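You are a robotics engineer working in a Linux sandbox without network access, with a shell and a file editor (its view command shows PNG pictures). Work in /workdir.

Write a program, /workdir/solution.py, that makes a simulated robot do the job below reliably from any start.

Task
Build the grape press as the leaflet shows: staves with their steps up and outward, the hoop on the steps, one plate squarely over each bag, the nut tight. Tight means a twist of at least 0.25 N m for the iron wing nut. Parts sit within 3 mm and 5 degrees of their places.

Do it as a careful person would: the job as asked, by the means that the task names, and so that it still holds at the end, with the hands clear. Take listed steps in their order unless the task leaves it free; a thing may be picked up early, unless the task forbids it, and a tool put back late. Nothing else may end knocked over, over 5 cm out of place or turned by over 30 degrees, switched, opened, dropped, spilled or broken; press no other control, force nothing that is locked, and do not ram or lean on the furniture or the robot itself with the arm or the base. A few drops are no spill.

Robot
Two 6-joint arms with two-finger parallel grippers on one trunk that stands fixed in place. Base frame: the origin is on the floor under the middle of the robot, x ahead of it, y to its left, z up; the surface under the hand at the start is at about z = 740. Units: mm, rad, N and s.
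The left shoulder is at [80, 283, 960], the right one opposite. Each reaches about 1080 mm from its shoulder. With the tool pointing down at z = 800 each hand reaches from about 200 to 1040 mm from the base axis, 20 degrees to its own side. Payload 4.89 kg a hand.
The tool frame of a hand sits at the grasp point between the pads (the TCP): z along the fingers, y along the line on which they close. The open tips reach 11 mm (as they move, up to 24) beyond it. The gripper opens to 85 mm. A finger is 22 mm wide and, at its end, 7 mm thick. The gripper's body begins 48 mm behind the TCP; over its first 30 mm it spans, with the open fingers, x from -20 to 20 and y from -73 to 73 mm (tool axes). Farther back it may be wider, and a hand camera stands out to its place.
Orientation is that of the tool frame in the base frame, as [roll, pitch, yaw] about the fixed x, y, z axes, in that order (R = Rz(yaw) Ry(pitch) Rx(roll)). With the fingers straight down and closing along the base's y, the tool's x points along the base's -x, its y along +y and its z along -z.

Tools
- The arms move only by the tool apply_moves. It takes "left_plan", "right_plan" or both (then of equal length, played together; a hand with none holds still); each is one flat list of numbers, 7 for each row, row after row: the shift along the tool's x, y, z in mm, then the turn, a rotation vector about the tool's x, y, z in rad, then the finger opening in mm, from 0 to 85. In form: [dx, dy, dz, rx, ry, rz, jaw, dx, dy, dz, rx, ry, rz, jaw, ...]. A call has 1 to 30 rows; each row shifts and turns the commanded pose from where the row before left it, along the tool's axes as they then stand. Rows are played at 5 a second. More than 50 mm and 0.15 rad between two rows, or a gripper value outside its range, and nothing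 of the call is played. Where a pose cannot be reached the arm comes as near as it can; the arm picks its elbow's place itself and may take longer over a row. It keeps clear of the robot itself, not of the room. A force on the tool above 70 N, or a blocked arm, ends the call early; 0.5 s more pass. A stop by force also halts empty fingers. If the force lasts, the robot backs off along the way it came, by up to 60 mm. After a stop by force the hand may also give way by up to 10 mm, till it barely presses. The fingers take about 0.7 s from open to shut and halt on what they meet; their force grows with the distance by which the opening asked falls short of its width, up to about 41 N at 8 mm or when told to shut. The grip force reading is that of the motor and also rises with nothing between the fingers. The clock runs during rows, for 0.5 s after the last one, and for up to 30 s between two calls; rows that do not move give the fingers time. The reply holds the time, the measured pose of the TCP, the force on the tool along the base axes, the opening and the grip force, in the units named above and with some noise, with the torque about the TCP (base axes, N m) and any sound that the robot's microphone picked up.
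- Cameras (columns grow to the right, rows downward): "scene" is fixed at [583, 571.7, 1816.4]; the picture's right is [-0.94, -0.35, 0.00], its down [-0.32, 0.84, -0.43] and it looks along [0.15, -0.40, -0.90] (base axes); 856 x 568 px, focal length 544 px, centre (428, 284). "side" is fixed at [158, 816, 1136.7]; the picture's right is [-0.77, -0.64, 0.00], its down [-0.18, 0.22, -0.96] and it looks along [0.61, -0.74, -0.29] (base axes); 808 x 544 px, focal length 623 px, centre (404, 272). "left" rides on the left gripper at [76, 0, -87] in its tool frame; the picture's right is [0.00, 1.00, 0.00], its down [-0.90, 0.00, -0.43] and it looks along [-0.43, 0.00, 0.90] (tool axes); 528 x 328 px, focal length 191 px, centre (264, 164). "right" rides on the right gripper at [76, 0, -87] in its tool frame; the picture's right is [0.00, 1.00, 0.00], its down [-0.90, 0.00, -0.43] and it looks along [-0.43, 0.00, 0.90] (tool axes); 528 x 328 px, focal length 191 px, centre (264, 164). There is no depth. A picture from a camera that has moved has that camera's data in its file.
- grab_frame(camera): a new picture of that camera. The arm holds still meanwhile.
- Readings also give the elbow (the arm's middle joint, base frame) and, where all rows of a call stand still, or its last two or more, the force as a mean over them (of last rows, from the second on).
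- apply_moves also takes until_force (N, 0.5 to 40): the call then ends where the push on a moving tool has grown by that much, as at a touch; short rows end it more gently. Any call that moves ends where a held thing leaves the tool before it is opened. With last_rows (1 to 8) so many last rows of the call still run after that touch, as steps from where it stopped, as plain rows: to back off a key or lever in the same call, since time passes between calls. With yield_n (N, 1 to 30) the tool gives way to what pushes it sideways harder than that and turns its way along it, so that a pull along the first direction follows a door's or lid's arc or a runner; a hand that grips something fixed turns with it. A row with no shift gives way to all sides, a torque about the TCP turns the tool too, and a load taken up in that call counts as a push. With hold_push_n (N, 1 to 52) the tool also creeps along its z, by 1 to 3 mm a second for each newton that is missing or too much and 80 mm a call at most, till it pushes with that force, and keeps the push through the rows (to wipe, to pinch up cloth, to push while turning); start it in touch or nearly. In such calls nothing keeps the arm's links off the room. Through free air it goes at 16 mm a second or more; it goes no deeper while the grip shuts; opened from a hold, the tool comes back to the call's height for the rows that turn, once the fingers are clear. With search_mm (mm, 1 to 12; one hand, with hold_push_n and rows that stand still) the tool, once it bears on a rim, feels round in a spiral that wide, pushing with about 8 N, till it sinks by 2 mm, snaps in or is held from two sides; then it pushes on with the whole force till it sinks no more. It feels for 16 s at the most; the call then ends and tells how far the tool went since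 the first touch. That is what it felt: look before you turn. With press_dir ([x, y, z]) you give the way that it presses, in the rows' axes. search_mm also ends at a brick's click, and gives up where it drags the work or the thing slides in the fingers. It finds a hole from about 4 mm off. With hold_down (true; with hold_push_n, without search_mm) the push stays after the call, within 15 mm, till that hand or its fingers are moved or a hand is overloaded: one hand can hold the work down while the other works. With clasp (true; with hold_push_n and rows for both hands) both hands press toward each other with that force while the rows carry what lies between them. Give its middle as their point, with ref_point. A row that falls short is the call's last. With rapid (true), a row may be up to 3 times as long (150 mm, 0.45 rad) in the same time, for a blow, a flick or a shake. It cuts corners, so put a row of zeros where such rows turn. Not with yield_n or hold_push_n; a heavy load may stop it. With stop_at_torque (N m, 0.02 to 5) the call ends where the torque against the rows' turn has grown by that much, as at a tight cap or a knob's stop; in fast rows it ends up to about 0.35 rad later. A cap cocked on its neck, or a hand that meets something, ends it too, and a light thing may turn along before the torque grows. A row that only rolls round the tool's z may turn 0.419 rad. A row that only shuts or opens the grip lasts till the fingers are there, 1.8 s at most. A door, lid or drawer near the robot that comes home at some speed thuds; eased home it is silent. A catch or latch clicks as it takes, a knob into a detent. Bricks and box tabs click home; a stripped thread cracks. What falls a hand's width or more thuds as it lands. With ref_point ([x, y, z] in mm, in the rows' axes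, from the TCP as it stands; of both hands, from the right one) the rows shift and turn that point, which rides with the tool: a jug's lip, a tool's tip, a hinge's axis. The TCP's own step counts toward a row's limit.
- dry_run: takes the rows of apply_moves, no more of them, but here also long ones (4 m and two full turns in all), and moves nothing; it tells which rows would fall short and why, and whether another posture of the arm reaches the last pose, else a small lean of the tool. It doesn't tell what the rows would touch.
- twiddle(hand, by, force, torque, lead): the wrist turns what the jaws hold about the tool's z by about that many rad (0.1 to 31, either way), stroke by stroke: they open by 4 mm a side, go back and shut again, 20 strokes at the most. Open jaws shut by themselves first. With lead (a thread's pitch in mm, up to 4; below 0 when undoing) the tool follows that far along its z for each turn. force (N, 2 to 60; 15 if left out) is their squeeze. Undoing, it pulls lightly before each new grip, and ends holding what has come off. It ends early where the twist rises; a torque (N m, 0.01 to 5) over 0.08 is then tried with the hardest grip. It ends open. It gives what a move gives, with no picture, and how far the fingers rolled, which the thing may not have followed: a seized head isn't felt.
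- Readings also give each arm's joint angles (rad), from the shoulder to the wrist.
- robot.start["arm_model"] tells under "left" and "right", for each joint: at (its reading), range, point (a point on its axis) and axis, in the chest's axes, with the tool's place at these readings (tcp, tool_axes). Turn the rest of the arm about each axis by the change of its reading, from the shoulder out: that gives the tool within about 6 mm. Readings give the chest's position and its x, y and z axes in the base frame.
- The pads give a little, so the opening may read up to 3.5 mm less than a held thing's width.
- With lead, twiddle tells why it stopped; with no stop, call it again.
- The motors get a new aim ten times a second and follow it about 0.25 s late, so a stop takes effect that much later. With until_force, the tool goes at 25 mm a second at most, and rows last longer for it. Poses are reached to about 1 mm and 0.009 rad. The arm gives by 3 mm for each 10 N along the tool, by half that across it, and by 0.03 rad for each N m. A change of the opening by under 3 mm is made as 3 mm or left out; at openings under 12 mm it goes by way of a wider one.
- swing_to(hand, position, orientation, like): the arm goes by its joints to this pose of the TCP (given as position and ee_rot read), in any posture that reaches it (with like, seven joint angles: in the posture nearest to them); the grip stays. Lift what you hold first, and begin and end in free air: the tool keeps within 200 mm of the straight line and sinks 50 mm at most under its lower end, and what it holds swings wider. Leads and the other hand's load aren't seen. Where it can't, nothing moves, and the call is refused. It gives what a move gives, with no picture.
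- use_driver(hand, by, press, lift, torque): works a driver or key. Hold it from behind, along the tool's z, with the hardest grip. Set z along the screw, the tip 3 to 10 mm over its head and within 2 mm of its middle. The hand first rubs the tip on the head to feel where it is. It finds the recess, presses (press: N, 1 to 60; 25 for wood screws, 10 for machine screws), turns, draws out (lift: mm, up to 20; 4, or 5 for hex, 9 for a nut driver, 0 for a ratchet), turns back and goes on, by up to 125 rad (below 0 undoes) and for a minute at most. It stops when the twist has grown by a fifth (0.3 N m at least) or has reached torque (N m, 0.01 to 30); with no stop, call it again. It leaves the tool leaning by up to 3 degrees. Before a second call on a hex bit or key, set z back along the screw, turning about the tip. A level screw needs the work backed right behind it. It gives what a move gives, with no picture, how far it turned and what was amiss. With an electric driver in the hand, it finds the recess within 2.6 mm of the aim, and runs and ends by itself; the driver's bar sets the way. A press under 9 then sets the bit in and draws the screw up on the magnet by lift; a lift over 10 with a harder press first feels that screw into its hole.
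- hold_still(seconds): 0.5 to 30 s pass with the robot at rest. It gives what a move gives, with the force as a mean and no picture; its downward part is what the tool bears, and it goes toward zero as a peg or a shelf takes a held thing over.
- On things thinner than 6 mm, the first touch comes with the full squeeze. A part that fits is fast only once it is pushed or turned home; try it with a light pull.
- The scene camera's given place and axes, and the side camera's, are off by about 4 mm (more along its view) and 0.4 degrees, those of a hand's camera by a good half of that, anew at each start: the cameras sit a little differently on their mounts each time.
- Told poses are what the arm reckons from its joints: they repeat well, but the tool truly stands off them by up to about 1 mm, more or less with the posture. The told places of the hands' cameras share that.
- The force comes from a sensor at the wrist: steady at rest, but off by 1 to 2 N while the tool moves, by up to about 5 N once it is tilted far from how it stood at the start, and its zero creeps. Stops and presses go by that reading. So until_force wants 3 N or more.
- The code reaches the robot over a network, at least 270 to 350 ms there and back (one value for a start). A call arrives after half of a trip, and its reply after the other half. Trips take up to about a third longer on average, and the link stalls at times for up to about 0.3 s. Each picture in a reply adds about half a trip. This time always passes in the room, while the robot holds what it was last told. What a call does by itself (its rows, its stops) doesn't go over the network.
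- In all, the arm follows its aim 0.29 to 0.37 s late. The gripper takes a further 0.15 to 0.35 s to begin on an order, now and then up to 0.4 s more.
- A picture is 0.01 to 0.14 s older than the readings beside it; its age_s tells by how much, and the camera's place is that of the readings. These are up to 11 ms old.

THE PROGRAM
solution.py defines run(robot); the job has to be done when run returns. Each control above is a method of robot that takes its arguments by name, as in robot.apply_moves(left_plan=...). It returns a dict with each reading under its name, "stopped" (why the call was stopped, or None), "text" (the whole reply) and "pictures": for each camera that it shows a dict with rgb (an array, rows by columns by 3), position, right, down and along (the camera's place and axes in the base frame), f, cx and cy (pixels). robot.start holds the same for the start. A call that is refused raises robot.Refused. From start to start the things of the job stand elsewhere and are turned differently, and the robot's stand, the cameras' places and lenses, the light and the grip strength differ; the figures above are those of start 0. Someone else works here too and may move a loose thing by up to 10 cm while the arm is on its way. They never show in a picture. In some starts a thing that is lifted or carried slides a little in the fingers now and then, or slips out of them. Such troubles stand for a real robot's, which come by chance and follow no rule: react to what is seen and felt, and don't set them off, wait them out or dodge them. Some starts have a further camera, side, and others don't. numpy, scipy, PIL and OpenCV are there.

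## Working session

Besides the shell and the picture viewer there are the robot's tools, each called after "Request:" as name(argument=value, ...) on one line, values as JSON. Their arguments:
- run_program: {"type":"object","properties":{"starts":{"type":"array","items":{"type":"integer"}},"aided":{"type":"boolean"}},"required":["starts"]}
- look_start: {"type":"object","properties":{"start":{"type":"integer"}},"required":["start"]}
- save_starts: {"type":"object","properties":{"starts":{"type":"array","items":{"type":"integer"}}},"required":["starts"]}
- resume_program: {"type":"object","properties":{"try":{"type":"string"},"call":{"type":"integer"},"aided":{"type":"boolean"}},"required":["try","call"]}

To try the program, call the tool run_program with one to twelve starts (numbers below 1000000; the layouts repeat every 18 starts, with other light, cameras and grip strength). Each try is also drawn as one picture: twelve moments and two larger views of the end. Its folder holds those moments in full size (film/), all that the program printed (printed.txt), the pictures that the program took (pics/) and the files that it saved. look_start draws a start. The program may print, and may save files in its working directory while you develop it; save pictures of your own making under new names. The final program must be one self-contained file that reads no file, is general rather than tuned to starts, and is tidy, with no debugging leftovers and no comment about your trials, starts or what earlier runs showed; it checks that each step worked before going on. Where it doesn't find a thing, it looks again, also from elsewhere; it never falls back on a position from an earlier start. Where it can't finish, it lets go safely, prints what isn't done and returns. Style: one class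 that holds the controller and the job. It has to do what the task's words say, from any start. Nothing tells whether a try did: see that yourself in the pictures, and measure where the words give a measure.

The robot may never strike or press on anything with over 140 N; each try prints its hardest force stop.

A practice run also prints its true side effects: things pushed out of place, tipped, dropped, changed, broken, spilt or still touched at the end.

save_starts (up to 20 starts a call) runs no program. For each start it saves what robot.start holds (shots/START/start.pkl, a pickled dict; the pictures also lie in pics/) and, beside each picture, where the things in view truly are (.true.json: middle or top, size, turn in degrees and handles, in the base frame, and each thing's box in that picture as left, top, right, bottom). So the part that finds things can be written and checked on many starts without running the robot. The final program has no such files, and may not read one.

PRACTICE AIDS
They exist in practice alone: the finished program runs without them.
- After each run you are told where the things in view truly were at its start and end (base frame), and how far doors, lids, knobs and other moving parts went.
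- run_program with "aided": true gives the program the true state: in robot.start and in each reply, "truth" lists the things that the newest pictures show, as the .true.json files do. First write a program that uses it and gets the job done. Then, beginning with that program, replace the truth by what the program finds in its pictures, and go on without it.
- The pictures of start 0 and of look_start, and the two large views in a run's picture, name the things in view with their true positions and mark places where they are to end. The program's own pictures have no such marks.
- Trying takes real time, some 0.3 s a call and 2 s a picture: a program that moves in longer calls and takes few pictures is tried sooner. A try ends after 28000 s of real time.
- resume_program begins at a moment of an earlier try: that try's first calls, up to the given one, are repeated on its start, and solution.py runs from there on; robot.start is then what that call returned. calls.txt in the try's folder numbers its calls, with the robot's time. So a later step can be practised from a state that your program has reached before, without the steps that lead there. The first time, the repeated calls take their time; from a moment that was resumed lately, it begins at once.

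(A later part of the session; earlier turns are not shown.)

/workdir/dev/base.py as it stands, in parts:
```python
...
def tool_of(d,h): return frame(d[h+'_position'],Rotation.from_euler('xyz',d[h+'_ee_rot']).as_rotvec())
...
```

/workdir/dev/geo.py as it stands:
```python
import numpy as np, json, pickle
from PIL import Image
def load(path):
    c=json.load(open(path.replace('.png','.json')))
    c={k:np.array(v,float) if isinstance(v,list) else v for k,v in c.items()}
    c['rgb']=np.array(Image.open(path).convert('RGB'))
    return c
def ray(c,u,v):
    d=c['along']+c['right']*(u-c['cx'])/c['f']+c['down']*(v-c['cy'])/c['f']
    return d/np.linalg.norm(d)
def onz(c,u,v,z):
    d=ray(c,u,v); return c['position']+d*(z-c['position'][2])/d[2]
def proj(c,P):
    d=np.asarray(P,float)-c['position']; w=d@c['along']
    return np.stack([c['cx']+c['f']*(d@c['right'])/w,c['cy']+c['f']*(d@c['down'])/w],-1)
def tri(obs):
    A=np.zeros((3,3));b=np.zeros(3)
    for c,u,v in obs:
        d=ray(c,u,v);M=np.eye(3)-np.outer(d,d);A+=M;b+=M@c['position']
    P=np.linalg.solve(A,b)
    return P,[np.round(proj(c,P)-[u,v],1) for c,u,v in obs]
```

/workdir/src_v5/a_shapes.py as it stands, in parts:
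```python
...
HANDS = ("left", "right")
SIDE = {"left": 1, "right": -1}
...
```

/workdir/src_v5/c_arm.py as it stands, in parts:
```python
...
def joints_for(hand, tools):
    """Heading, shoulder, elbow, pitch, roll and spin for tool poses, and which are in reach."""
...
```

```bash
cd /workdir; grep -B3 -A4 "out of reach" runs/028_start10/printed.txt | cut -c1-330; cat > dev/t_gap.py <<'E'
exec(open('/workdir/dev/base.py').read())
for f in sorted(glob.glob('/workdir/runs/028_start10/log.pkl')):
    L=pickle.load(open(f,'rb'))
    for n,(name,kw,d) in enumerate(L):
        if name!='apply_moves' or isinstance(d,str): continue
        if 'out of reach' in d['text']:
            h='left' if 'left_plan' in kw else 'right'
            print(n,h,[joints_for(k,[tool_of(d,k)])[0][0] for k in HANDS],d[h+'_joint angles'],[d[k+'_position'] for k in HANDS]);print([l for l in d['text'].splitlines() if 'reach' in l])
E
python dev/t_gap.py
```

```text
The dev drop bag 42/57 at [-82. -35. 378.]
Trying again, as the bag slipped out of the fingers.
#198 t587 r n1 [ 568.4   42.9 1133.3] F [-0.6, -0.2, -0.1] w 52.8 0.2   left_mean force: [1.08, 0.06, 1.25] | right_mean force: [-0.82, -0.26, 0.07]
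#199 t588 r n5 [ 568.4   54.3 1148.7] F [-0.8, -0.2, -0.3] w 52.8 0.1   right hand out of reach, approached as far as the arm can: row 2 (row 2: joint 3 at its end (1 is at the shoulder); short by 7.0 mm and 0.0 rad)
==== LOCATE bag after call 199
#200 t594 r n21 [ 430.7 -499.4 1082.8] F [0.1, 0.1, -0.7] w 52.8 0.0   
#201 t601 l n29 [ 664.     8.8 1002.6] F [0.9, 0.4, 1.3] w 85.2 0.2   
#202 grab_frame left
199 right [array([ 0.52, -0.34,  1.93,  0.  ,  0.  , -0.52]), array([ 0.71,  1.01,  0.01,  0.44, -0.46,  0.76])] [0.714, 1.011, 0.0, 0.021, 0.592, 2.033, -0.757] [[430.7, 480.2, 1109.6], [568.4, 54.3, 1148.7]]
['right hand out of reach, approached as far as the arm can: row 2 (row 2: joint 3 at its end (1 is at the shoulder); short by 7.0 mm and 0.0 rad)']
```

```bash
cd /workdir; grep -B2 -A3 "other arm" runs/029_start6/printed.txt | cut -c1-300; sed -i 's/028_start10/029_start6/' dev/t_gap.py; python dev/t_gap.py | cut -c1-330
```

```text
#134 t396 r n4 [503.6 363.6 805.3] F [0.2, -2.8, -2.4] w 49.9 21.1 {'until_force': 5} stopped in row 3 (right hand): the force on the tool changed by as much as was asked; the commanded pose now lies on the row's line, as far along as the tool got stopped in row 3 (right hand): the force on the tool
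#135 t397 r n1 [503.5 363.5 805.3] F [-0.4, -3.1, -3.2] w 59.5 0.1   left_mean force: [1.2, -0.15, -0.38] | right_mean force: [-0.01, -2.9, -3.1]
#136 t399 r n5 [477.8 364.3 818. ] F [1.0, -2.9, -3.5] w 59.5 0.0   right hand out of reach, approached as far as the arm can: row 3 (row 3: the arm would meet the other arm; short by 12.0 mm and 0.0 rad)
#137 grab_frame right
confirm bag 0.02 [0.53 0.  ]
==== LOCATE bag after call 137
#138 t401 r n5 [477.9 364.3 819.9] F [0.6, -3.0, -3.2] w 59.5 0.0   right hand out of reach, approached as far as the arm can: row 2 (row 2: the arm would meet the other arm; short by 9.0 mm and 0.0 rad)
#139 t408 r n30 [ 461.5 -480.6 1041.6] F [-1.1, 0.5, -0.5] w 59.5 0.1   
#140 t409 r n2 [ 450.9 -481.2 1040.5] F [-1.2, 0.5, -0.2] w 59.5 0.0   
#141 t414 l n19 [538.3 440.3 888.1] F [1.8, -0.4, 0.7] w 85.2 0.1   
136 right [array([ 0.53, -0.34,  1.93,  0.  ,  0.  , -0.52]), array([ 1.16,  1.27,  0.91, -0.66, -1.  , -0.19])] [1.161, 1.272, 0.0, 0.911, 2.843, 2.573, 0.19] [[429.9, 480.0, 1110.7], [477.8, 364.3, 818.0]]
['right hand out of reach, approached as far as the arm can: row 3 (row 3: the arm would meet the other arm; short by 12.0 mm and 0.0 rad)']
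138 right [array([ 0.53, -0.34,  1.93,  0.  ,  0.  , -0.52]), array([ 1.16,  1.27,  0.91, -0.66, -1.  , -0.19])] [1.161, 1.269, 0.0, 0.913, 2.841, 2.573, 0.192] [[429.9, 480.0, 1110.7], [477.9, 364.3, 819.9]]
['right hand out of reach, approached as far as the arm can: row 2 (row 2: the arm would meet the other arm; short by 9.0 mm and 0.0 rad)']
209 left [array([-0.4 ,  0.7 ,  2.3 , -0.19,  1.13,  0.72]), array([-0.53, -0.34,  1.93, -0.  ,  0.  ,  0.53])] [0.396, 0.698, 0.0, 2.3, 3.189, 2.702, 0.726] [[504.8, 326.5, 814.9], [430.7, -480.0, 1109.9]]
["left hand out of reach, approached as far as the arm can: row 3 (row 3: the arm would meet the robot's body; short by 16.0 mm and 0.0 rad)"]
211 left [array([-0.39,  0.67,  2.29, -0.14,  1.12,  0.74]), array([-0.53, -0.34,  1.93, -0.  ,  0.  ,  0.53])] [0.387, 0.674, 0.0, 2.29, 3.105, 2.691, 0.742] [[506.5, 328.5, 816.1], [430.7, -480.2, 1109.8]]
["left hand out of reach, approached as far as the arm can: row 1 (row 1: the arm would meet the robot's body; short by 3.0 mm and 0.0 rad)"]
233 left [array([-0.4 ,  0.7 ,  2.3 , -0.18,  1.13, -2.41]), array([-0.53, -0.34,  1.93, -0.  ,  0.  ,  0.53])] [0.396, 0.696, 0.0, 2.3, 3.18, 2.702, -2.407] [[504.5, 326.4, 815.1], [430.7, -480.0, 1109.9]]
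["left hand out of reach, approached as far as the arm can: row 3 (row 3: the arm would meet the robot's body; short by 16.0 mm and 0.0 rad)"]
235 left [array([-0.38,  0.66,  2.29, -0.15,  1.11, -2.4 ]), array([-0.53, -0.34,  1.93, -0.  ,  0.  ,  0.53])] [0.382, 0.66, 0.0, 2.292, 3.103, 2.681, -2.402] [[508.1, 329.1, 819.8], [430.5, -479.8, 1110.1]]
["left hand out of reach, approached as far as the arm can: row 2 (row 2: the arm would meet the robot's body; short by 10.0 mm and 0.0 rad)"]
```

```bash
cd /workdir; cat > dev/t_body.py <<'E'
exec(open('/workdir/dev/base.py').read())
rows=[]
for f in sorted(glob.glob('/workdir/runs/02[1-9]*/log.pkl')):
    L=pickle.load(open(f,'rb'))
    for n,(name,kw,d) in enumerate(L):
        if name!='apply_moves' or isinstance(d,str): continue
        h='left' if 'left_plan' in kw else 'right'
        j,fine=joints_for(h,[tool_of(d,h)]);j=j[0]
        rows.append((-SIDE[h]*j[0],j[4]*SIDE[h],j[2],f.split('/')[3],n,h,'out of reach' in d['text'],j))
for k,s in ((0,-1),(1,-1),(1,1),(2,-1)):
    rows.sort(key=lambda r:s*r[k]);seen=set();print('--',k,s)
    for r in rows:
        if r[3] not in seen and len(seen)<6: seen.add(r[3]);print(*r[3:])
E
python dev/t_body.py; sed -n 1,389p src/b_vision.py | grep -n "^def \|^[A-Z]" ; sed -n '/^def best_fit/,/^def [a-z_]*(.*/p' src/b_vision.py; sed -n '/^def fit_pose/,/^def rate/p' src/b_vision.py
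```

```text
-- 0 -1
029_start6 136 right True [ 1.16  1.27  0.91 -0.66 -1.   -0.19]
026_start2 121 left False [-1.09  1.02  1.04  0.25  1.03 -1.28]
029_start17 562 left False [-1.09  1.27  0.61 -0.11  1.04 -1.69]
029_start14 424 left False [-1.01  1.09  1.    0.13  1.04 -1.43]
028_start10 368 left False [-1.01  1.01  0.97  0.1   0.62 -1.4 ]
023_start2 46 left False [-0.97  0.71  1.34 -0.14  0.26  1.06]
-- 1 -1
029_start6 233 left True [-0.4   0.7   2.3  -0.18  1.13 -2.41]
028_start10 355 right False [ 0.64  0.68  2.13 -0.03 -1.07  0.02]
029_start14 420 left False [-0.96  0.99  1.04  0.04  1.05 -1.53]
029_start17 562 left False [-1.09  1.27  0.61 -0.11  1.04 -1.69]
026_start2 118 left False [-1.04  1.08  1.11  0.16  1.04 -1.38]
029_start13 416 left False [-0.39  0.62  2.08  0.3   1.03 -1.23]
-- 1 1
029_start1 433 left False [ 0.43  0.72  1.84 -0.13 -1.15  1.72]
028_start9 606 right False [-0.43  0.88  1.62 -0.    1.14 -0.93]
028_start8 531 right False [-0.37  0.94  1.57 -0.16  1.14 -1.1 ]
028_start10 331 right False [-0.47  0.57  2.25  0.62  1.13  1.04]
023_start0 129 right False [-0.68  0.85  2.15 -0.68  1.12 -0.37]
029_start6 162 right False [-0.1   1.29  0.65  0.28  1.12 -1.91]
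-- 2 -1
028_start10 341 right False [-0.01 -0.03  2.44 -0.28  0.11  0.37]
029_start17 111 left False [ 0.27 -0.02  2.44 -0.3   0.04  0.14]
021_start6 68 right False [-0.26  0.21  2.43 -0.27  0.33 -2.28]
022_start24 405 right False [-0.25  0.24  2.43 -0.28  0.32 -2.29]
028_start7 65 left False [ 0.13 -0.01  2.43 -0.3  -0.01 -0.02]
028_start4 41 right False [-0.09 -0.    2.42 -0.29  0.06  0.2 ]
6:WIDE, NEAR, FINE = (9, 6, 4, 2.5, 1.5, 1.5), (6, 4, 2.5, 1.5, 1.5), (2.5, 1.5, 1.5)
9:def ramp(value, low, high):
13:def colour_maps(rgb):
36:def make_view(picture):
48:def project(view, points, camera=None):
54:def sample(image, pixels):
61:def mask_out(view, mask, solids, margin):
70:def unexplained(view, things):
79:def in_sight(eye, points, things):
93:def match_edges(view, thing, others, reach):
145:def misfit(match, pose, camera=None):
150:def robust_solve(residuals, values, scale):
161:def fit_pose(views, group, others, play, axes=None, reaches=WIDE):
199:def rate(views, group, others):
204:def best_fit(views, group, others, tries, axes=None, doubt=lambda: 0):
223:def search(views, shape, heights, low, high, yaws, count=1, cell=3.0):
264:def surprise(view, colours, things):
293:def varied(scores, middles):
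301:def hunt(views, shape, things, low, high, cell, ground, count=30):
363:def calibrate(views, things):
def best_fit(views, group, others, tries, axes=None, doubt=lambda: 0):
    """Fits the group in several tries of (first move, play, reaches, bonus); keeps the best.

    doubt tells how much to take off the rating of the poses that a try comes to.
    """
    before, fits = [thing.pose for thing in group], []
    for move, play, reaches, bonus in tries:
        for thing, pose in zip(group, before):
            thing.pose = move @ pose
        fit, penalty = fit_pose(views, group, others, play, axes, reaches), doubt()
        fits.append(Record(share=fit.share - penalty, merit=fit.merit + bonus - penalty,
                           poses=[thing.pose for thing in group]))
    best = max(fits, key=lambda fit: fit.merit)
    for thing, pose in zip(group, best.poses):
        thing.pose = pose
    best.fits = best_fit.last = fits  #D
    return best


def search(views, shape, heights, low, high, yaws, count=1, cell=3.0):
def fit_pose(views, group, others, play, axes=None, reaches=WIDE):
    """Moves a rigid group of things onto their edges in the views, and rates the fit.

    play says how far they may be off, as shifts and turns of the frame axes. The rating
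    holds the share of the outline and of all edges that the pictures confirm.
    """
    if axes is None:
        axes = frame(apply(group[0].pose, group[0].shape.middle))
    play = np.array(play, float)
    loose = np.flatnonzero(play)
    starts = {id(thing): inv(axes) @ thing.pose for thing in group}

    def moved(values):
        change = np.zeros(6)
        change[loose] = values * play[loose]
        return axes @ frame(change[:3], change[3:])

    def residuals(values):
        pose = moved(values)
        return np.concatenate([misfit(m, pose @ starts[id(m.thing)]) for m in matches])

    values = np.zeros(len(loose))
    for reach in reaches:
        matches = [match_edges(view, thing, others + [t for t in group if t is not thing], reach)
                   for view in views for thing in group]
        matches = [match for match in matches if match]
        if not matches:
            return Record(share=0.0, merit=0.0)
        if len(loose):
            values = robust_solve(residuals, values, reach / 3.5)
        for thing in group:
            thing.pose = moved(values) @ starts[id(thing)]
    cover, outline, hit = (np.concatenate([getattr(match, name) for match in matches])
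                           for name in ("cover", "outline", "hit"))
    return Record(share=cover @ (hit & outline) / (cover @ outline + 15),
                  merit=cover @ hit / (cover.sum() + 15))


def rate(views, group, others):
```

```bash
cd /workdir; grep -h "off place hoop" runs/02[1-9]*/printed.txt | awk '{$1=$2=$3="";print}' | tr '\n' ';' | cut -c1-1800; echo; grep -h "off place plate" runs/02[7-9]*/printed.txt | awk '{$1=$2=$3="";print}' | tr '\n' ';' | cut -c1-1800; echo; awk '/^#501 /,/^#600 /' runs/029_start1/printed.txt | grep -v grab_frame | grep -v "^review" | cut -c1-170 | sed -n 20,90p
```

```text
   [ 0.52 -0.33 0. ] 179.8;   [ 0.52 -0.33 0. ] 0.2;   [-0.23 0.31 0. ] 0.0;   [ 0.3 -0.05 0. ] 0.1;   [0.02 0.42 0. ] 0.3;   [-0.04 0.06 0. ] 0.2;   [0.12 0.15 0. ] 0.2;   [ 0.29 -0.82 0. ] 0.5;   [ 0.13 -0.17 0. ] 0.2;   [ 0.38 -0.44 0. ] 0.1;   [0.56 0.02 0. ] 0.0;   [1. 0.45 0. ] 0.0;   [0.61 0.11 0. ] 179.9;   [0.61 0.11 0. ] 0.1;   [-0.36 0.92 0. ] 0.5;   [-0.1 -0.06 0. ] 0.4;   [-0.03 -0.17 0. ] 0.1;   [ 0.12 -0.17 0. ] 178.6;   [ 0.12 -0.17 0. ] 1.4;   [ 0.27 -0.07 0. ] 0.3;   [0.34 0.38 0. ] 0.3;   [ 0.64 -0.47 0. ] 0.2;   [-0.2 1.13 0. ] 0.1;   [ 0.41 -0.01 0. ] 0.3;   [ 0.12 -0.75 0. ] 179.8;   [ 0.12 -0.75 0. ] 0.2;   [0.5 0.32 0. ] 0.0;   [ 0.79 -0.42 0. ] 179.6;   [ 0.79 -0.42 0. ] 0.4;   [0.76 0.1 0. ] 0.3;   [ 0.32 -0.45 0. ] 0.2;   [0.1 0.25 0. ] 180.0;   [0.1 0.25 0. ] 0.0;   [0.62 0.08 0. ] 0.4;   [-0.28 -0.94 0. ] 0.4;   [ 0.14 -0.28 0. ] 0.1;

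   [0.23 1.11 0. ] 0.3;   [ 0.76 -0.02 0. ] 0.3;   [-0.59 -0.34 0. ] 0.1;   [-0.73 0.3 0. ] 0.4;   [0.14 0.16 0. ] 0.5;   [0.09 0.4 0. ] 0.8;   [-1.15 -0.83 0. ] 0.3;   [-0.25 -0.21 0. ] 0.8;   [-0.58 -0.43 0. ] 0.3;   [-0.01 -0.2 0. ] 0.5;   [-0.04 -0.43 0. ] 0.5;   [1.14 0.69 0. ] 0.1;   [-0.15 -0.12 0. ] 0.3;   [1.55 0.98 0. ] 0.4;   [ 0.37 1.3 -0.18] 0.1;   [-0.91 -0.54 0. ] 0.3;   [ 0.54 -0.36 0. ] 0.5;   [-0.24 -0.34 0. ] 0.1;   [-0.16 0.11 0. ] 0.3;   [ 0.07 -0.48 0. ] 0.1;   [-0.34 0.21 0. ] 0.9;   [-0.38 0.12 0. ] 0.5;   [ 1.43 -0.87 0. ] 1.1;   [-0.41 -0.19 0. ] 0.2;   [ 0.54 -0.86 0. ] 1.1;   [-0.27 -0.28 0. ] 0.1;   [-0.44 -0.19 0. ] 0.2;   [0.2 0.78 0. ] 0.1;   [0.2 0.5 0. ] 0.7;   [ 0.34 -0.19 0. ] 0.3;   [ 0. -0.01 0. ] 0.0;   [ 0.66 -0.17 0. ] 0.5;   [-0.13 0.6 0. ] 0.6;   [-0.41 -1.09 0. ] 0.2;   [0.47 0.68 0. ] 0.8;   [-0.22 -0.9 0. ] 0.2;   [-0.59 -0.94 0. ] 0.0;   [0.17 0.01 0. ] 0.5;   [-0.22 -0.42 0. ] 0.4;   [-0.3 -0.12 0. ] 0.3;   [ 2.42 -0.36 0. ] 0.4;   [-0.19 -0.73 0. ] 0.1;   [0.12 0.57 0. ] 1.2;

off place stave [-0.2   0.14 -0.34] 0.4
off place stave [ 0.16 -0.11 -0.44] 0.3
off place stave [ 0.4   0.03 -0.2 ] 0.3
==== STEP hoop after call 510
MOVE hoop left [852.23 478.47 740.  ] [800.82 100.49 880.5 ] w 27 grip [  0.   -92.4   29.15] [-0.  0. -1.] cam [ 1. -0. -0.] cost 1.33 51 True
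#511 t1364 l n25 [884.8 564.8 818.4] F [0.3, 0.3, 0.9] w 42.0 0.1   
confirm hoop 0.93 [0.57 0.  ]
#513 t1366 l n2 [884.9 564.7 811.4] F [-0.1, 0.3, 1.1] w 42.0 0.0   
#514 t1369 l n4 [885.  564.4 769.4] F [-0.5, 0.4, 0.8] w 42.0 0.1 {'until_force': 8}  
#515 t1371 l n1 [884.9 564.4 769.4] F [-0.5, 0.8, 1.7] w 27.6 25.7   left_mean force: [-0.28, 0.73, 1.28] | right_mean force: [-0.18, -0.77, 0.0]
#516 t1373 l n6 [885.3 564.3 800.6] F [-0.5, 0.2, -2.3] w 27.6 25.1   
#517 t1375 l n3 [885.4 564.3 815.5] F [-0.4, 0.4, -2.1] w 27.6 25.6   
#518 t1378 l n5 [885.  564.3 885.1] F [0.1, 0.7, -1.8] w 27.6 25.8   
#519 t1382 l n16 [ 800.5  192.5 1060.9] F [-0.3, 0.6, -1.7] w 27.6 25.3   
#520 t1385 l n8 [800.4 192.7 961.1] F [0.1, 0.3, -1.0] w 27.6 25.7   
inspect hoop 0.78 [-0.39  0.42  0.73] [-0.02 -0.07 -0.08] 88 62 12 22 15 25 0.79
#522 t1388 l n3 [799.7 192.5 924.6] F [-0.3, 0.6, -1.7] w 27.6 25.9   
#523 t1389 l n1 [801.  193.2 924.9] F [-0.1, 0.7, -1.7] w 27.6 25.6   
#524 t1391 l n2 [800.7 193.4 910.7] F [-0.4, 0.3, -1.3] w 27.6 25.7 {'until_force': 8}  
seat height 0.07 end [-0.65 -0.61  0.43]
#525 t1393 l n1 [800.8 193.4 910.9] F [-0.3, 0.6, 0.9] w 35.9 0.1   left_mean force: [-0.19, 0.61, 0.43] | right_mean force: [0.05, -0.79, -0.18]
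#526 t1395 l n5 [800.8 192.2 960.8] F [0.4, 0.8, 0.2] w 35.9 0.0   
confirm hoop 0.63 [0.71 0.01]
off place hoop [ 0.79 -0.42  0.  ] 179.6
off place hoop [ 0.79 -0.42  0.  ] 0.4
#528 t1401 l n23 [857.  156.1 973. ] F [-0.8, 1.5, 0.9] w 85.1 0.0   
#530 t1406 l n17 [744.9 156.5 972.4] F [0.4, -0.1, 0.9] w 85.1 0.1   
#532 t1411 l n17 [745.   44.3 972.6] F [0.9, 0.0, 1.3] w 85.1 0.1   
#534 t1416 l n17 [815.4  86.2 992.7] F [-0.2, 0.5, 0.6] w 85.1 0.0   
off place stave [ 0.5   0.34 -0.34] 0.2
off place stave [ 0.71 -0.05 -0.33] 0.3
off place stave [-0.65 -0.08 -0.24] 0.5
off place stave [-0.4  -0.41 -0.09] 0.3
off place stave [-0.53  0.29 -0.24] 0.4
off place stave [-0.17 -0.39  0.02] 0.5
off place stave [ 0.33 -0.01 -0.3 ] 0.4
off place stave [-0.15  0.25 -0.45] 0.2
off place stave [-0.5   0.14 -0.12] 0.5
off place stave [ 0.54  2.35 -0.67] 2.8
off place stave [ 0.23 -0.08 -0.29] 0.2
off place stave [1.92 1.59 0.2 ] 3.0
==== STEP plate after call 535
MOVE plate right [ 739.19 -223.18  740.  ] [800.82 100.49 835.  ] w 16 grip [ 34.2  -18.63  52.61] [ 0.    0.41 -0.91] cam [-0.   -0.91 -0.41] cost 2.7 111 True
#536 t1438 l n23 [ 429.8  479.5 1109.9] F [0.3, 0.1, 0.8] w 85.1 0.0   
#537 t1443 r n18 [ 773.6 -260.   838.9] F [-0.7, -0.6, 1.6] w 27.9 0.1   
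confirm plate 0.84 [0.78 0.01]
#539 t1445 r n2 [ 773.1 -258.3  831. ] F [-0.6, -0.4, 1.8] w 27.9 0.1   
#540 t1448 r n4 [ 772.5 -240.7  792.2] F [0.1, -0.2, 1.7] w 27.9 0.0 {'until_force': 8}  
#541 t1449 r n1 [ 772.9 -240.8  792.4] F [-0.7, -0.6, 1.7] w 16.0 25.4   left_mean force: [0.17, 0.11, 1.06] | right_mean force: [-0.55, -0.51, 1.66]
#542 t1452 r n6 [ 772.7 -240.9  824.6] F [-0.4, -0.5, -0.5] w 16.0 25.4   
#543 t1454 r n4 [ 817.8 -240.9  838.8] F [-0.9, -0.4, 0.5] w 16.0 25.8   
#544 t1458 r n16 [ 800.1   60.6 1097.7] F [-0.8, -0.9, 0.4] w 16.0 26.0   
#545 t1461 r n8 [833.7  82.5 998.1] F [-0.8, -0.6, 0.9] w 16.0 25.5   
inspect plate 0.74 [ 0.06 -0.36  0.7 ] [ 0.    0.05 -0.03] 79 75 27 21 28 30 0.75
#547 t1463 r n2 [834.   82.5 996.6] F [-0.6, -0.1, 1.1] w 16.0 26.0   
#548 t1464 r n1 [834.9  82.9 996.2] F [-0.3, 0.0, 1.2] w 16.0 25.7   
#549 t1470 r n10 [835.   82.7 887.6] F [-0.7, -0.8, 2.0] w 16.0 25.8 {'until_force': 8} stopped in row 10 (right hand): the force on the tool changed by as much as was as
seat height -0.46 end [ 0.34  0.27 -0.46]
#550 t1472 r n1 [835.   82.8 887.6] F [-0.5, -0.6, 1.0] w 22.4 0.0   left_mean force: [0.06, 0.05, 1.32] | right_mean force: [-0.55, -0.71, 1.3]
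#551 t1474 r n5 [835.1  61.6 933.2] F [-0.2, 0.0, 0.7] w 22.4 0.1   
confirm plate 0.61 [0.65 0.01]
off place plate [ 0.34 -0.19  0.  ] 0.3
==== STEP plate after call 552
MOVE plate right [ 900.39 -213.22  740.  ] [800.82 100.49 835.  ] w 16 grip [34.2  18.63 52.61] [ 0.   -0.41 -0.91] cam [-0.    0.91 -0.41] cost 2.72 111 True
#553 t1476 r n3 [835.2  61.5 963.1] F [-0.6, 0.1, 0.3] w 28.3 0.2   
#554 t1483 r n29 [ 918.  -163.6  837.8] F [0.0, -1.0, -1.3] w 28.3 0.1   
confirm plate 0.81 [1.44 0.01]
#556 t1485 r n2 [ 918.  -168.6  831.7] F [0.5, -0.9, -1.5] w 28.3 0.1   
#557 t1488 r n4 [ 924.2 -184.9  792.7] F [0.1, -1.2, -1.1] w 28.3 0.1 {'until_force': 8}  
#558 t1490 r n1 [ 924.1 -184.8  792.8] F [0.0, -1.4, -0.7] w 16.0 26.2   left_mean force: [0.18, -0.06, 1.24] | right_mean force: [0.14, -1.27, -0.95]
#559 t1492 r n6 [ 924.3 -184.8  825.2] F [0.3, -1.0, -2.7] w 16.0 25.5   
```

```bash
cd /workdir; awk '/^#559 /,/^#622 /' runs/029_start1/printed.txt | grep -v grab_frame | grep -v "^review" | cut -c1-170 | head -70; grep -n "2.42 -0.36" runs/02[7-9]*/printed.txt
```

```text
#559 t1492 r n6 [ 924.3 -184.8  825.2] F [0.3, -1.0, -2.7] w 16.0 25.5   
#560 t1500 r n30 [ 769.4   49.5 1056.7] F [-0.3, -0.9, -0.4] w 16.0 25.9   
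#561 t1501 r n1 [ 765.3   52.4 1062.7] F [-0.2, -0.7, -0.5] w 16.0 25.1   
#562 t1503 r n6 [765.3  81.2 998.5] F [0.0, -0.6, 0.3] w 16.0 26.2   
inspect plate 0.73 [0.22 0.01 0.38] [-0.    0.14  0.  ] 78 64 32 21 27 28 0.7
#564 t1505 r n2 [766.3  81.9 997.2] F [-0.6, -0.1, 1.0] w 16.0 26.0   
#565 t1506 r n1 [766.3  81.8 997.2] F [-0.9, -0.1, 1.0] w 16.0 25.4   
#566 t1510 r n10 [766.   84.1 934.6] F [-1.6, 2.5, -0.2] w 16.0 25.9 {'until_force': 8} stopped in row 6 (right hand): the force on the tool changed by as much as was ask
seat height 46.38 end [ 0.53 -2.12 46.34]
#567 t1513 r n6 [767.1  80.3 999.7] F [-0.6, -0.1, -0.2] w 16.0 25.9   
inspect plate 0.78 [-1.36  0.24  0.27] [-1.56  7.79 -0.9 ] 36 23 18 19 26 25 0.69
#569 t1516 r n5 [ 766.4   77.2 1058.1] F [-0.4, -0.1, 0.0] w 16.0 26.2   
#570 t1518 r n6 [766.2  77.4 998.3] F [-0.6, 0.2, 1.1] w 16.0 26.0   
inspect plate 0.76 [0.04 0.22 0.05] [-0.   -0.11 -0.  ] 81 57 22 27 28 28 0.73
#572 t1520 r n2 [766.1  78.6 995.1] F [-0.2, -0.1, 0.9] w 16.0 25.7   
#573 t1521 r n1 [766.1  78.5 995.2] F [-0.3, -0.1, 1.0] w 16.0 25.5   
#574 t1525 r n10 [764.5  81.3 931.6] F [-2.2, 2.3, -0.5] w 16.0 26.0 {'until_force': 8} stopped in row 6 (right hand): the force on the tool changed by as much as was ask
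seat height 44.8 end [ 1.83 -2.99 44.86]
#575 t1528 r n6 [767.5  76.2 998.7] F [-0.7, 0.0, 0.1] w 16.0 26.2   
inspect plate 0.77 [-1.19  0.19  0.01] [ 0.2   4.18 -0.45] 47 32 18 20 29 21 0.7
Trying again, as the plate does not go into its place.
inspect plate 0.75 [ 0.01  0.2  -0.02] [0.   0.08 0.01] 81 35 18 20 21 34 0.7
#578 t1535 r n5 [ 765.8   39.3 1057.8] F [-0.5, 0.2, 0.0] w 16.0 25.7   
#579 t1539 r n15 [ 878.2 -205.1  843.8] F [-0.1, 0.2, 1.4] w 16.0 25.9   
#580 t1543 r n6 [ 876.5 -203.4  789. ] F [-1.0, 0.1, 3.0] w 16.0 25.7 {'until_force': 5} stopped in row 6 (right hand): the force on the tool changed by as much as was as
#581 t1544 r n1 [ 876.5 -203.4  789. ] F [-0.8, -0.2, 2.3] w 22.4 0.1   left_mean force: [0.05, 0.62, 1.1] | right_mean force: [-0.64, 0.0, 2.29]
#582 t1546 r n5 [ 871.1 -232.6  829.5] F [-0.3, 0.2, 1.6] w 22.4 0.1   
==== LOCATE plate after call 582
#583 t1554 r n29 [ 873.3 -101.   888.5] F [-0.2, -0.9, -1.7] w 84.7 0.1   
#585 t1558 r n17 [ 801.2 -186.1  887.7] F [0.5, -0.4, 0.1] w 84.7 0.1   
#587 t1563 r n17 [ 886.8 -257.5  887.8] F [-0.5, 0.3, 0.8] w 84.7 0.0   
#589 t1568 r n14 [ 899.1 -187.9  908.3] F [-0.1, -1.5, -0.6] w 84.7 0.2   
   guess [0.91 1.18] [ 881.3 -182.1  758.8] [ 0. -0.  1.] [-0.99  0.15  0.  ]
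   guess [0.91 1.17] [ 881.3 -182.   758.8] [-0.  0.  1.] [-0.99  0.15 -0.  ]
   guess [0.91 1.17] [ 881.3 -182.1  758.8] [ 0. -0.  1.] [-0.99  0.15  0.  ]
   flips 96 92 91 53 47 42 40 35 33 30
locate plate 0.91 [ 881.33 -182.06  758.75] [0. 0. 1.] [-0.99  0.15  0.  ] spot [ 880.82 -179.51  755.3 ] hover -0.8
==== STEP plate after call 590
MOVE plate right [ 914.49 -187.14  740.  ] [800.82 100.49 835.  ] w 16 grip [34.2  18.63 52.61] [-0.   -0.41 -0.91] cam [-0.   -0.91  0.41] cost 2.6 111 True
#591 t1582 r n30 [ 880.  -215.1  845.9] F [0.5, -0.5, 0.8] w 28.3 0.1   
#592 t1585 r n8 [ 874.7 -220.3  838.6] F [0.0, -0.2, 1.0] w 28.3 0.0   
confirm plate 0.8 [0.09 0.  ]
#594 t1587 r n2 [ 874.9 -217.   831.6] F [-0.5, -0.7, 1.2] w 28.3 0.0   
#595 t1590 r n4 [ 877.5 -200.5  793.1] F [-0.6, -0.2, 1.6] w 28.3 0.1 {'until_force': 8}  
#596 t1591 r n1 [ 877.5 -200.6  793.1] F [-0.7, -0.5, 1.8] w 16.0 26.0   left_mean force: [0.29, 0.57, 0.96] | right_mean force: [-0.61, -0.38, 1.7]
#597 t1594 r n6 [ 877.  -200.5  824.9] F [0.2, -0.5, -0.6] w 16.0 26.0   
#598 t1598 r n16 [ 765.8   53.2 1062.7] F [-0.5, -0.2, -0.5] w 16.0 25.9   
#599 t1600 r n6 [765.9  81.2 998.4] F [-0.9, -0.8, 0.4] w 16.0 25.6   
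inspect plate 0.75 [ 0.12 -0.29  0.37] [0.   0.08 0.01] 83 80 45 26 25 19 0.72
#601 t1603 r n2 [766.2  81.3 997.2] F [-0.7, -0.4, 0.2] w 16.0 25.7   
#602 t1604 r n1 [766.2  81.3 997.3] F [-0.6, -0.3, 0.3] w 16.0 25.8   
#603 t1608 r n10 [764.8  83.1 929.8] F [-1.8, 2.1, -0.5] w 16.0 25.3 {'until_force': 8} stopped in row 6 (right hand): the force on the tool changed by as much as was ask
seat height 41.4 end [ 1.41 -2.01 41.51]
#604 t1610 r n6 [767.3  79.6 999.9] F [-1.0, -0.1, -0.6] w 16.0 25.8   
inspect plate 0.75 [ 0.7  -0.3   0.13] [ 0.88 -7.17 -0.13] 44 43 50 49 46 38 0.71
#606 t1613 r n4 [ 767.3   77.3 1029.1] F [-0.3, 0.1, 0.3] w 16.0 25.7   
#607 t1615 r n4 [766.9  77.6 998.7] F [-0.1, -0.2, 0.6] w 16.0 25.7   
inspect plate 0.76 [ 0.03 -0.21 -0.13] [ 0.   -0.16  0.01] 84 67 37 27 33 27 0.73
#609 t1617 r n2 [766.7  78.7 995.6] F [-0.1, -0.2, 0.6] w 16.0 25.9   
#610 t1618 r n1 [765.8  78.4 995.4] F [-0.5, -0.3, 1.2] w 16.0 25.7   
#611 t1624 r n10 [766.5  78.7 886.1] F [-0.7, 0.8, 2.2] w 16.0 26.0 {'until_force': 8} stopped in row 10 (right hand): the force on the tool changed by as much as was ask
seat height -0.99 end [-0.5  -0.01 -0.89]
#612 t1626 r n1 [766.4  78.8 886.1] F [-0.6, 0.8, 1.7] w 22.4 0.0   left_mean force: [-0.02, 0.7, 0.72] | right_mean force: [-0.53, 0.66, 1.72]
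#613 t1628 r n5 [765.7  52.5 928.6] F [-0.5, 0.4, 1.1] w 22.4 0.1   
confirm plate 0.8 [0.07 0.  ]
off place plate [ 0.   -0.01  0.  ] 0.0
==== STEP block after call 614
MOVE block right [979.2  -26.87 740.  ] [800.82 100.49 872.5 ] w 39 grip [-7.75 -4.47 38.07] [ 0.35  0.2  -0.91] cam [-0.79 -0.46 -0.41] cost 0.87 71 True
#615 t1630 r n4 [797.6  21.3 943.6] F [-0.7, 0.4, 1.2] w 55.3 0.1   
#616 t1636 r n21 [939.6 -46.8 907.5] F [-0.4, -0.6, 1.2] w 55.3 0.0   
runs/029_start17/printed.txt:1128:off place plate [ 2.42 -0.36  0.  ] 0.4
```

```bash
cd /workdir; cp -r src src_v6; cat dev/ed.py; cat dev/t_lie.py; cat dev/t_rel.py; cat dev/snap.py
```

```text
def edit(p):
    global s,path
    path='/workdir/'+p;s=open(path).read()
def save(): open(path,'w').write(s)
def rep(a,b,n=1):
    global s
    assert s.count(a)>=1,a
    s=s.replace(a,b) if n==0 else s.replace(a,b,n)
def between(a,b,new):
    global s
    i=s.index(a);j=s.index(b,i);s=s[:i]+new+s[j:]
exec(open('/workdir/dev/base.py').read())
import io,contextlib
def cases(run,count,seed=0):
    rng=np.random.default_rng(seed)
    for i in range(count):
        b=world(run);fill(b,'bag')
        k=rng.integers(12)
        for p in b.open_places('stave')[:k]:
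            t=min([t for t in b.things if t.kind=='stave' and not t.place],key=lambda t:gap(t.pose,p.goals[0])[0]);t.place=p;t.pose=p.goals[0];t.rack=None
        p=b.open_places('stave')[0];t=min([t for t in b.things if t.kind=='stave' and not t.place],key=lambda t:gap(t.pose,p.goals[0])[0])
        t.rack=None;t.astray=True;c=middle_of(t)
        while True:
            R=yawed(rng.uniform(0,2*PI))@frame(turn=(0,PI/2*rng.choice([-1,1]),0))
            t.pose=grounded(t.shape,frame(c+(*rng.normal(size=2)*60,0))@R@frame(-t.shape.middle))
            pts=apply(t.pose,t.shape.cloud[::5])
            if b.beyond_table(pts).max()<40 and all(depths(o.shape,apply(inv(o.pose),pts)).min()>0 for o in b.others(t)): break
        yield b,t,p,k
if __name__=='__main__':
  for run in sys.argv[2:]:
    out=[]
    for b,t,p,k in cases(run,int(sys.argv[1])):
        r=norm((apply(t.pose,t.shape.cloud)-b.press.pose[:3,3])[:,:2],axis=1)
        b.park=b.travel=lambda *a:None;b.line=lambda *a,**k:None;tag=''
        for _ in range(6):
            m=b.choose(p)[1]
            if m:
                a=tilt_of(m.goal);tag+='F' if m.final else 'u' if a<0.1 else 'l' if a>1.4 else 'T';t.pose=m.goal
                if m.final or tag[-1]=='T': break
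                continue
            try:
                with contextlib.redirect_stdout(io.StringIO()): b.drag(t)
                tag+='D'
            except RuntimeError: tag+=f'X({r.min():.0f}-{r.max():.0f},k{k})';break
        out.append(tag)
    print(run,*out)
exec(open('/workdir/dev/base.py').read())
for run,n,kind in (('028_start8',518,'nut'),('028_start10',49,'bag'),('028_start8',686,'nut'),('028_start8',68,'bag'),('028_start12',608,'nut'),('028_start9',725,'nut'),('028_start9',439,'plate')):
    b=state_at(run,n);t=[q for q in b.things if q.kind==kind and q.astray and not q.place][0];t0=time.time();t.balked=[]
    m=b.choose(b.open_places(kind)[0])[1]
    print(run,n,kind,t.pose[:3,2],m and (m.hand,m.width,m.goal[:3,3].round(),round(tilt_of(m.goal),2),(inv(m.goal)@(0,0,1,0))[:3].round(2),round(m.cost,1),(m.goal@m.grip)[:3,2].round(2)),f'{time.time()-t0:.0f}s')

import pickle as _pk, io as _io
KINDS_=('press','spindle','stave','rack','bag','hoop','plate','block','nut','leaflet','jug')
def snapshot(b):
    ids={id(model(k)):k for k in KINDS_}
    class P(_pk.Pickler):
        def persistent_id(s,o): return ids.get(id(o))
    f=_io.BytesIO();d={k:v for k,v in vars(b).items() if k not in('robot','troubles') and not callable(v)}
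    saved=[(t,t.views) for t in b.things]
    for t in b.things: t.views=[]
    d['reading']={k:v for k,v in d['reading'].items() if k!='pictures'}
    P(f).dump(d)
    for t,v in saved: t.views=v
    return f.getvalue()
def restore(b,data):
    class U(_pk.Unpickler):
        def persistent_load(s,k): return model(k)
    vars(b).update(U(_io.BytesIO(data)).load())
    for t in b.things:
        for k,v in dict(home=t.pose,place=None,lost=False,astray=False,certain=False,balked=[]).items(): vars(t).setdefault(k,v)
    vars(b).setdefault('arm_error',dict.fromkeys(HANDS,np.eye(4)));vars(b).setdefault('chance',np.random.default_rng(0));vars(b).setdefault('shaken',False)
    if not vars(b).get('places'): b.places=[Record(kind=k,goals=[b.press.pose@g for g in gs]) for k in ORDER for gs in places(k)]
    for p in b.places: p.releases=[lifted(g,HOOP_SLIDE*(p.kind=='hoop')) for g in p.goals]
```

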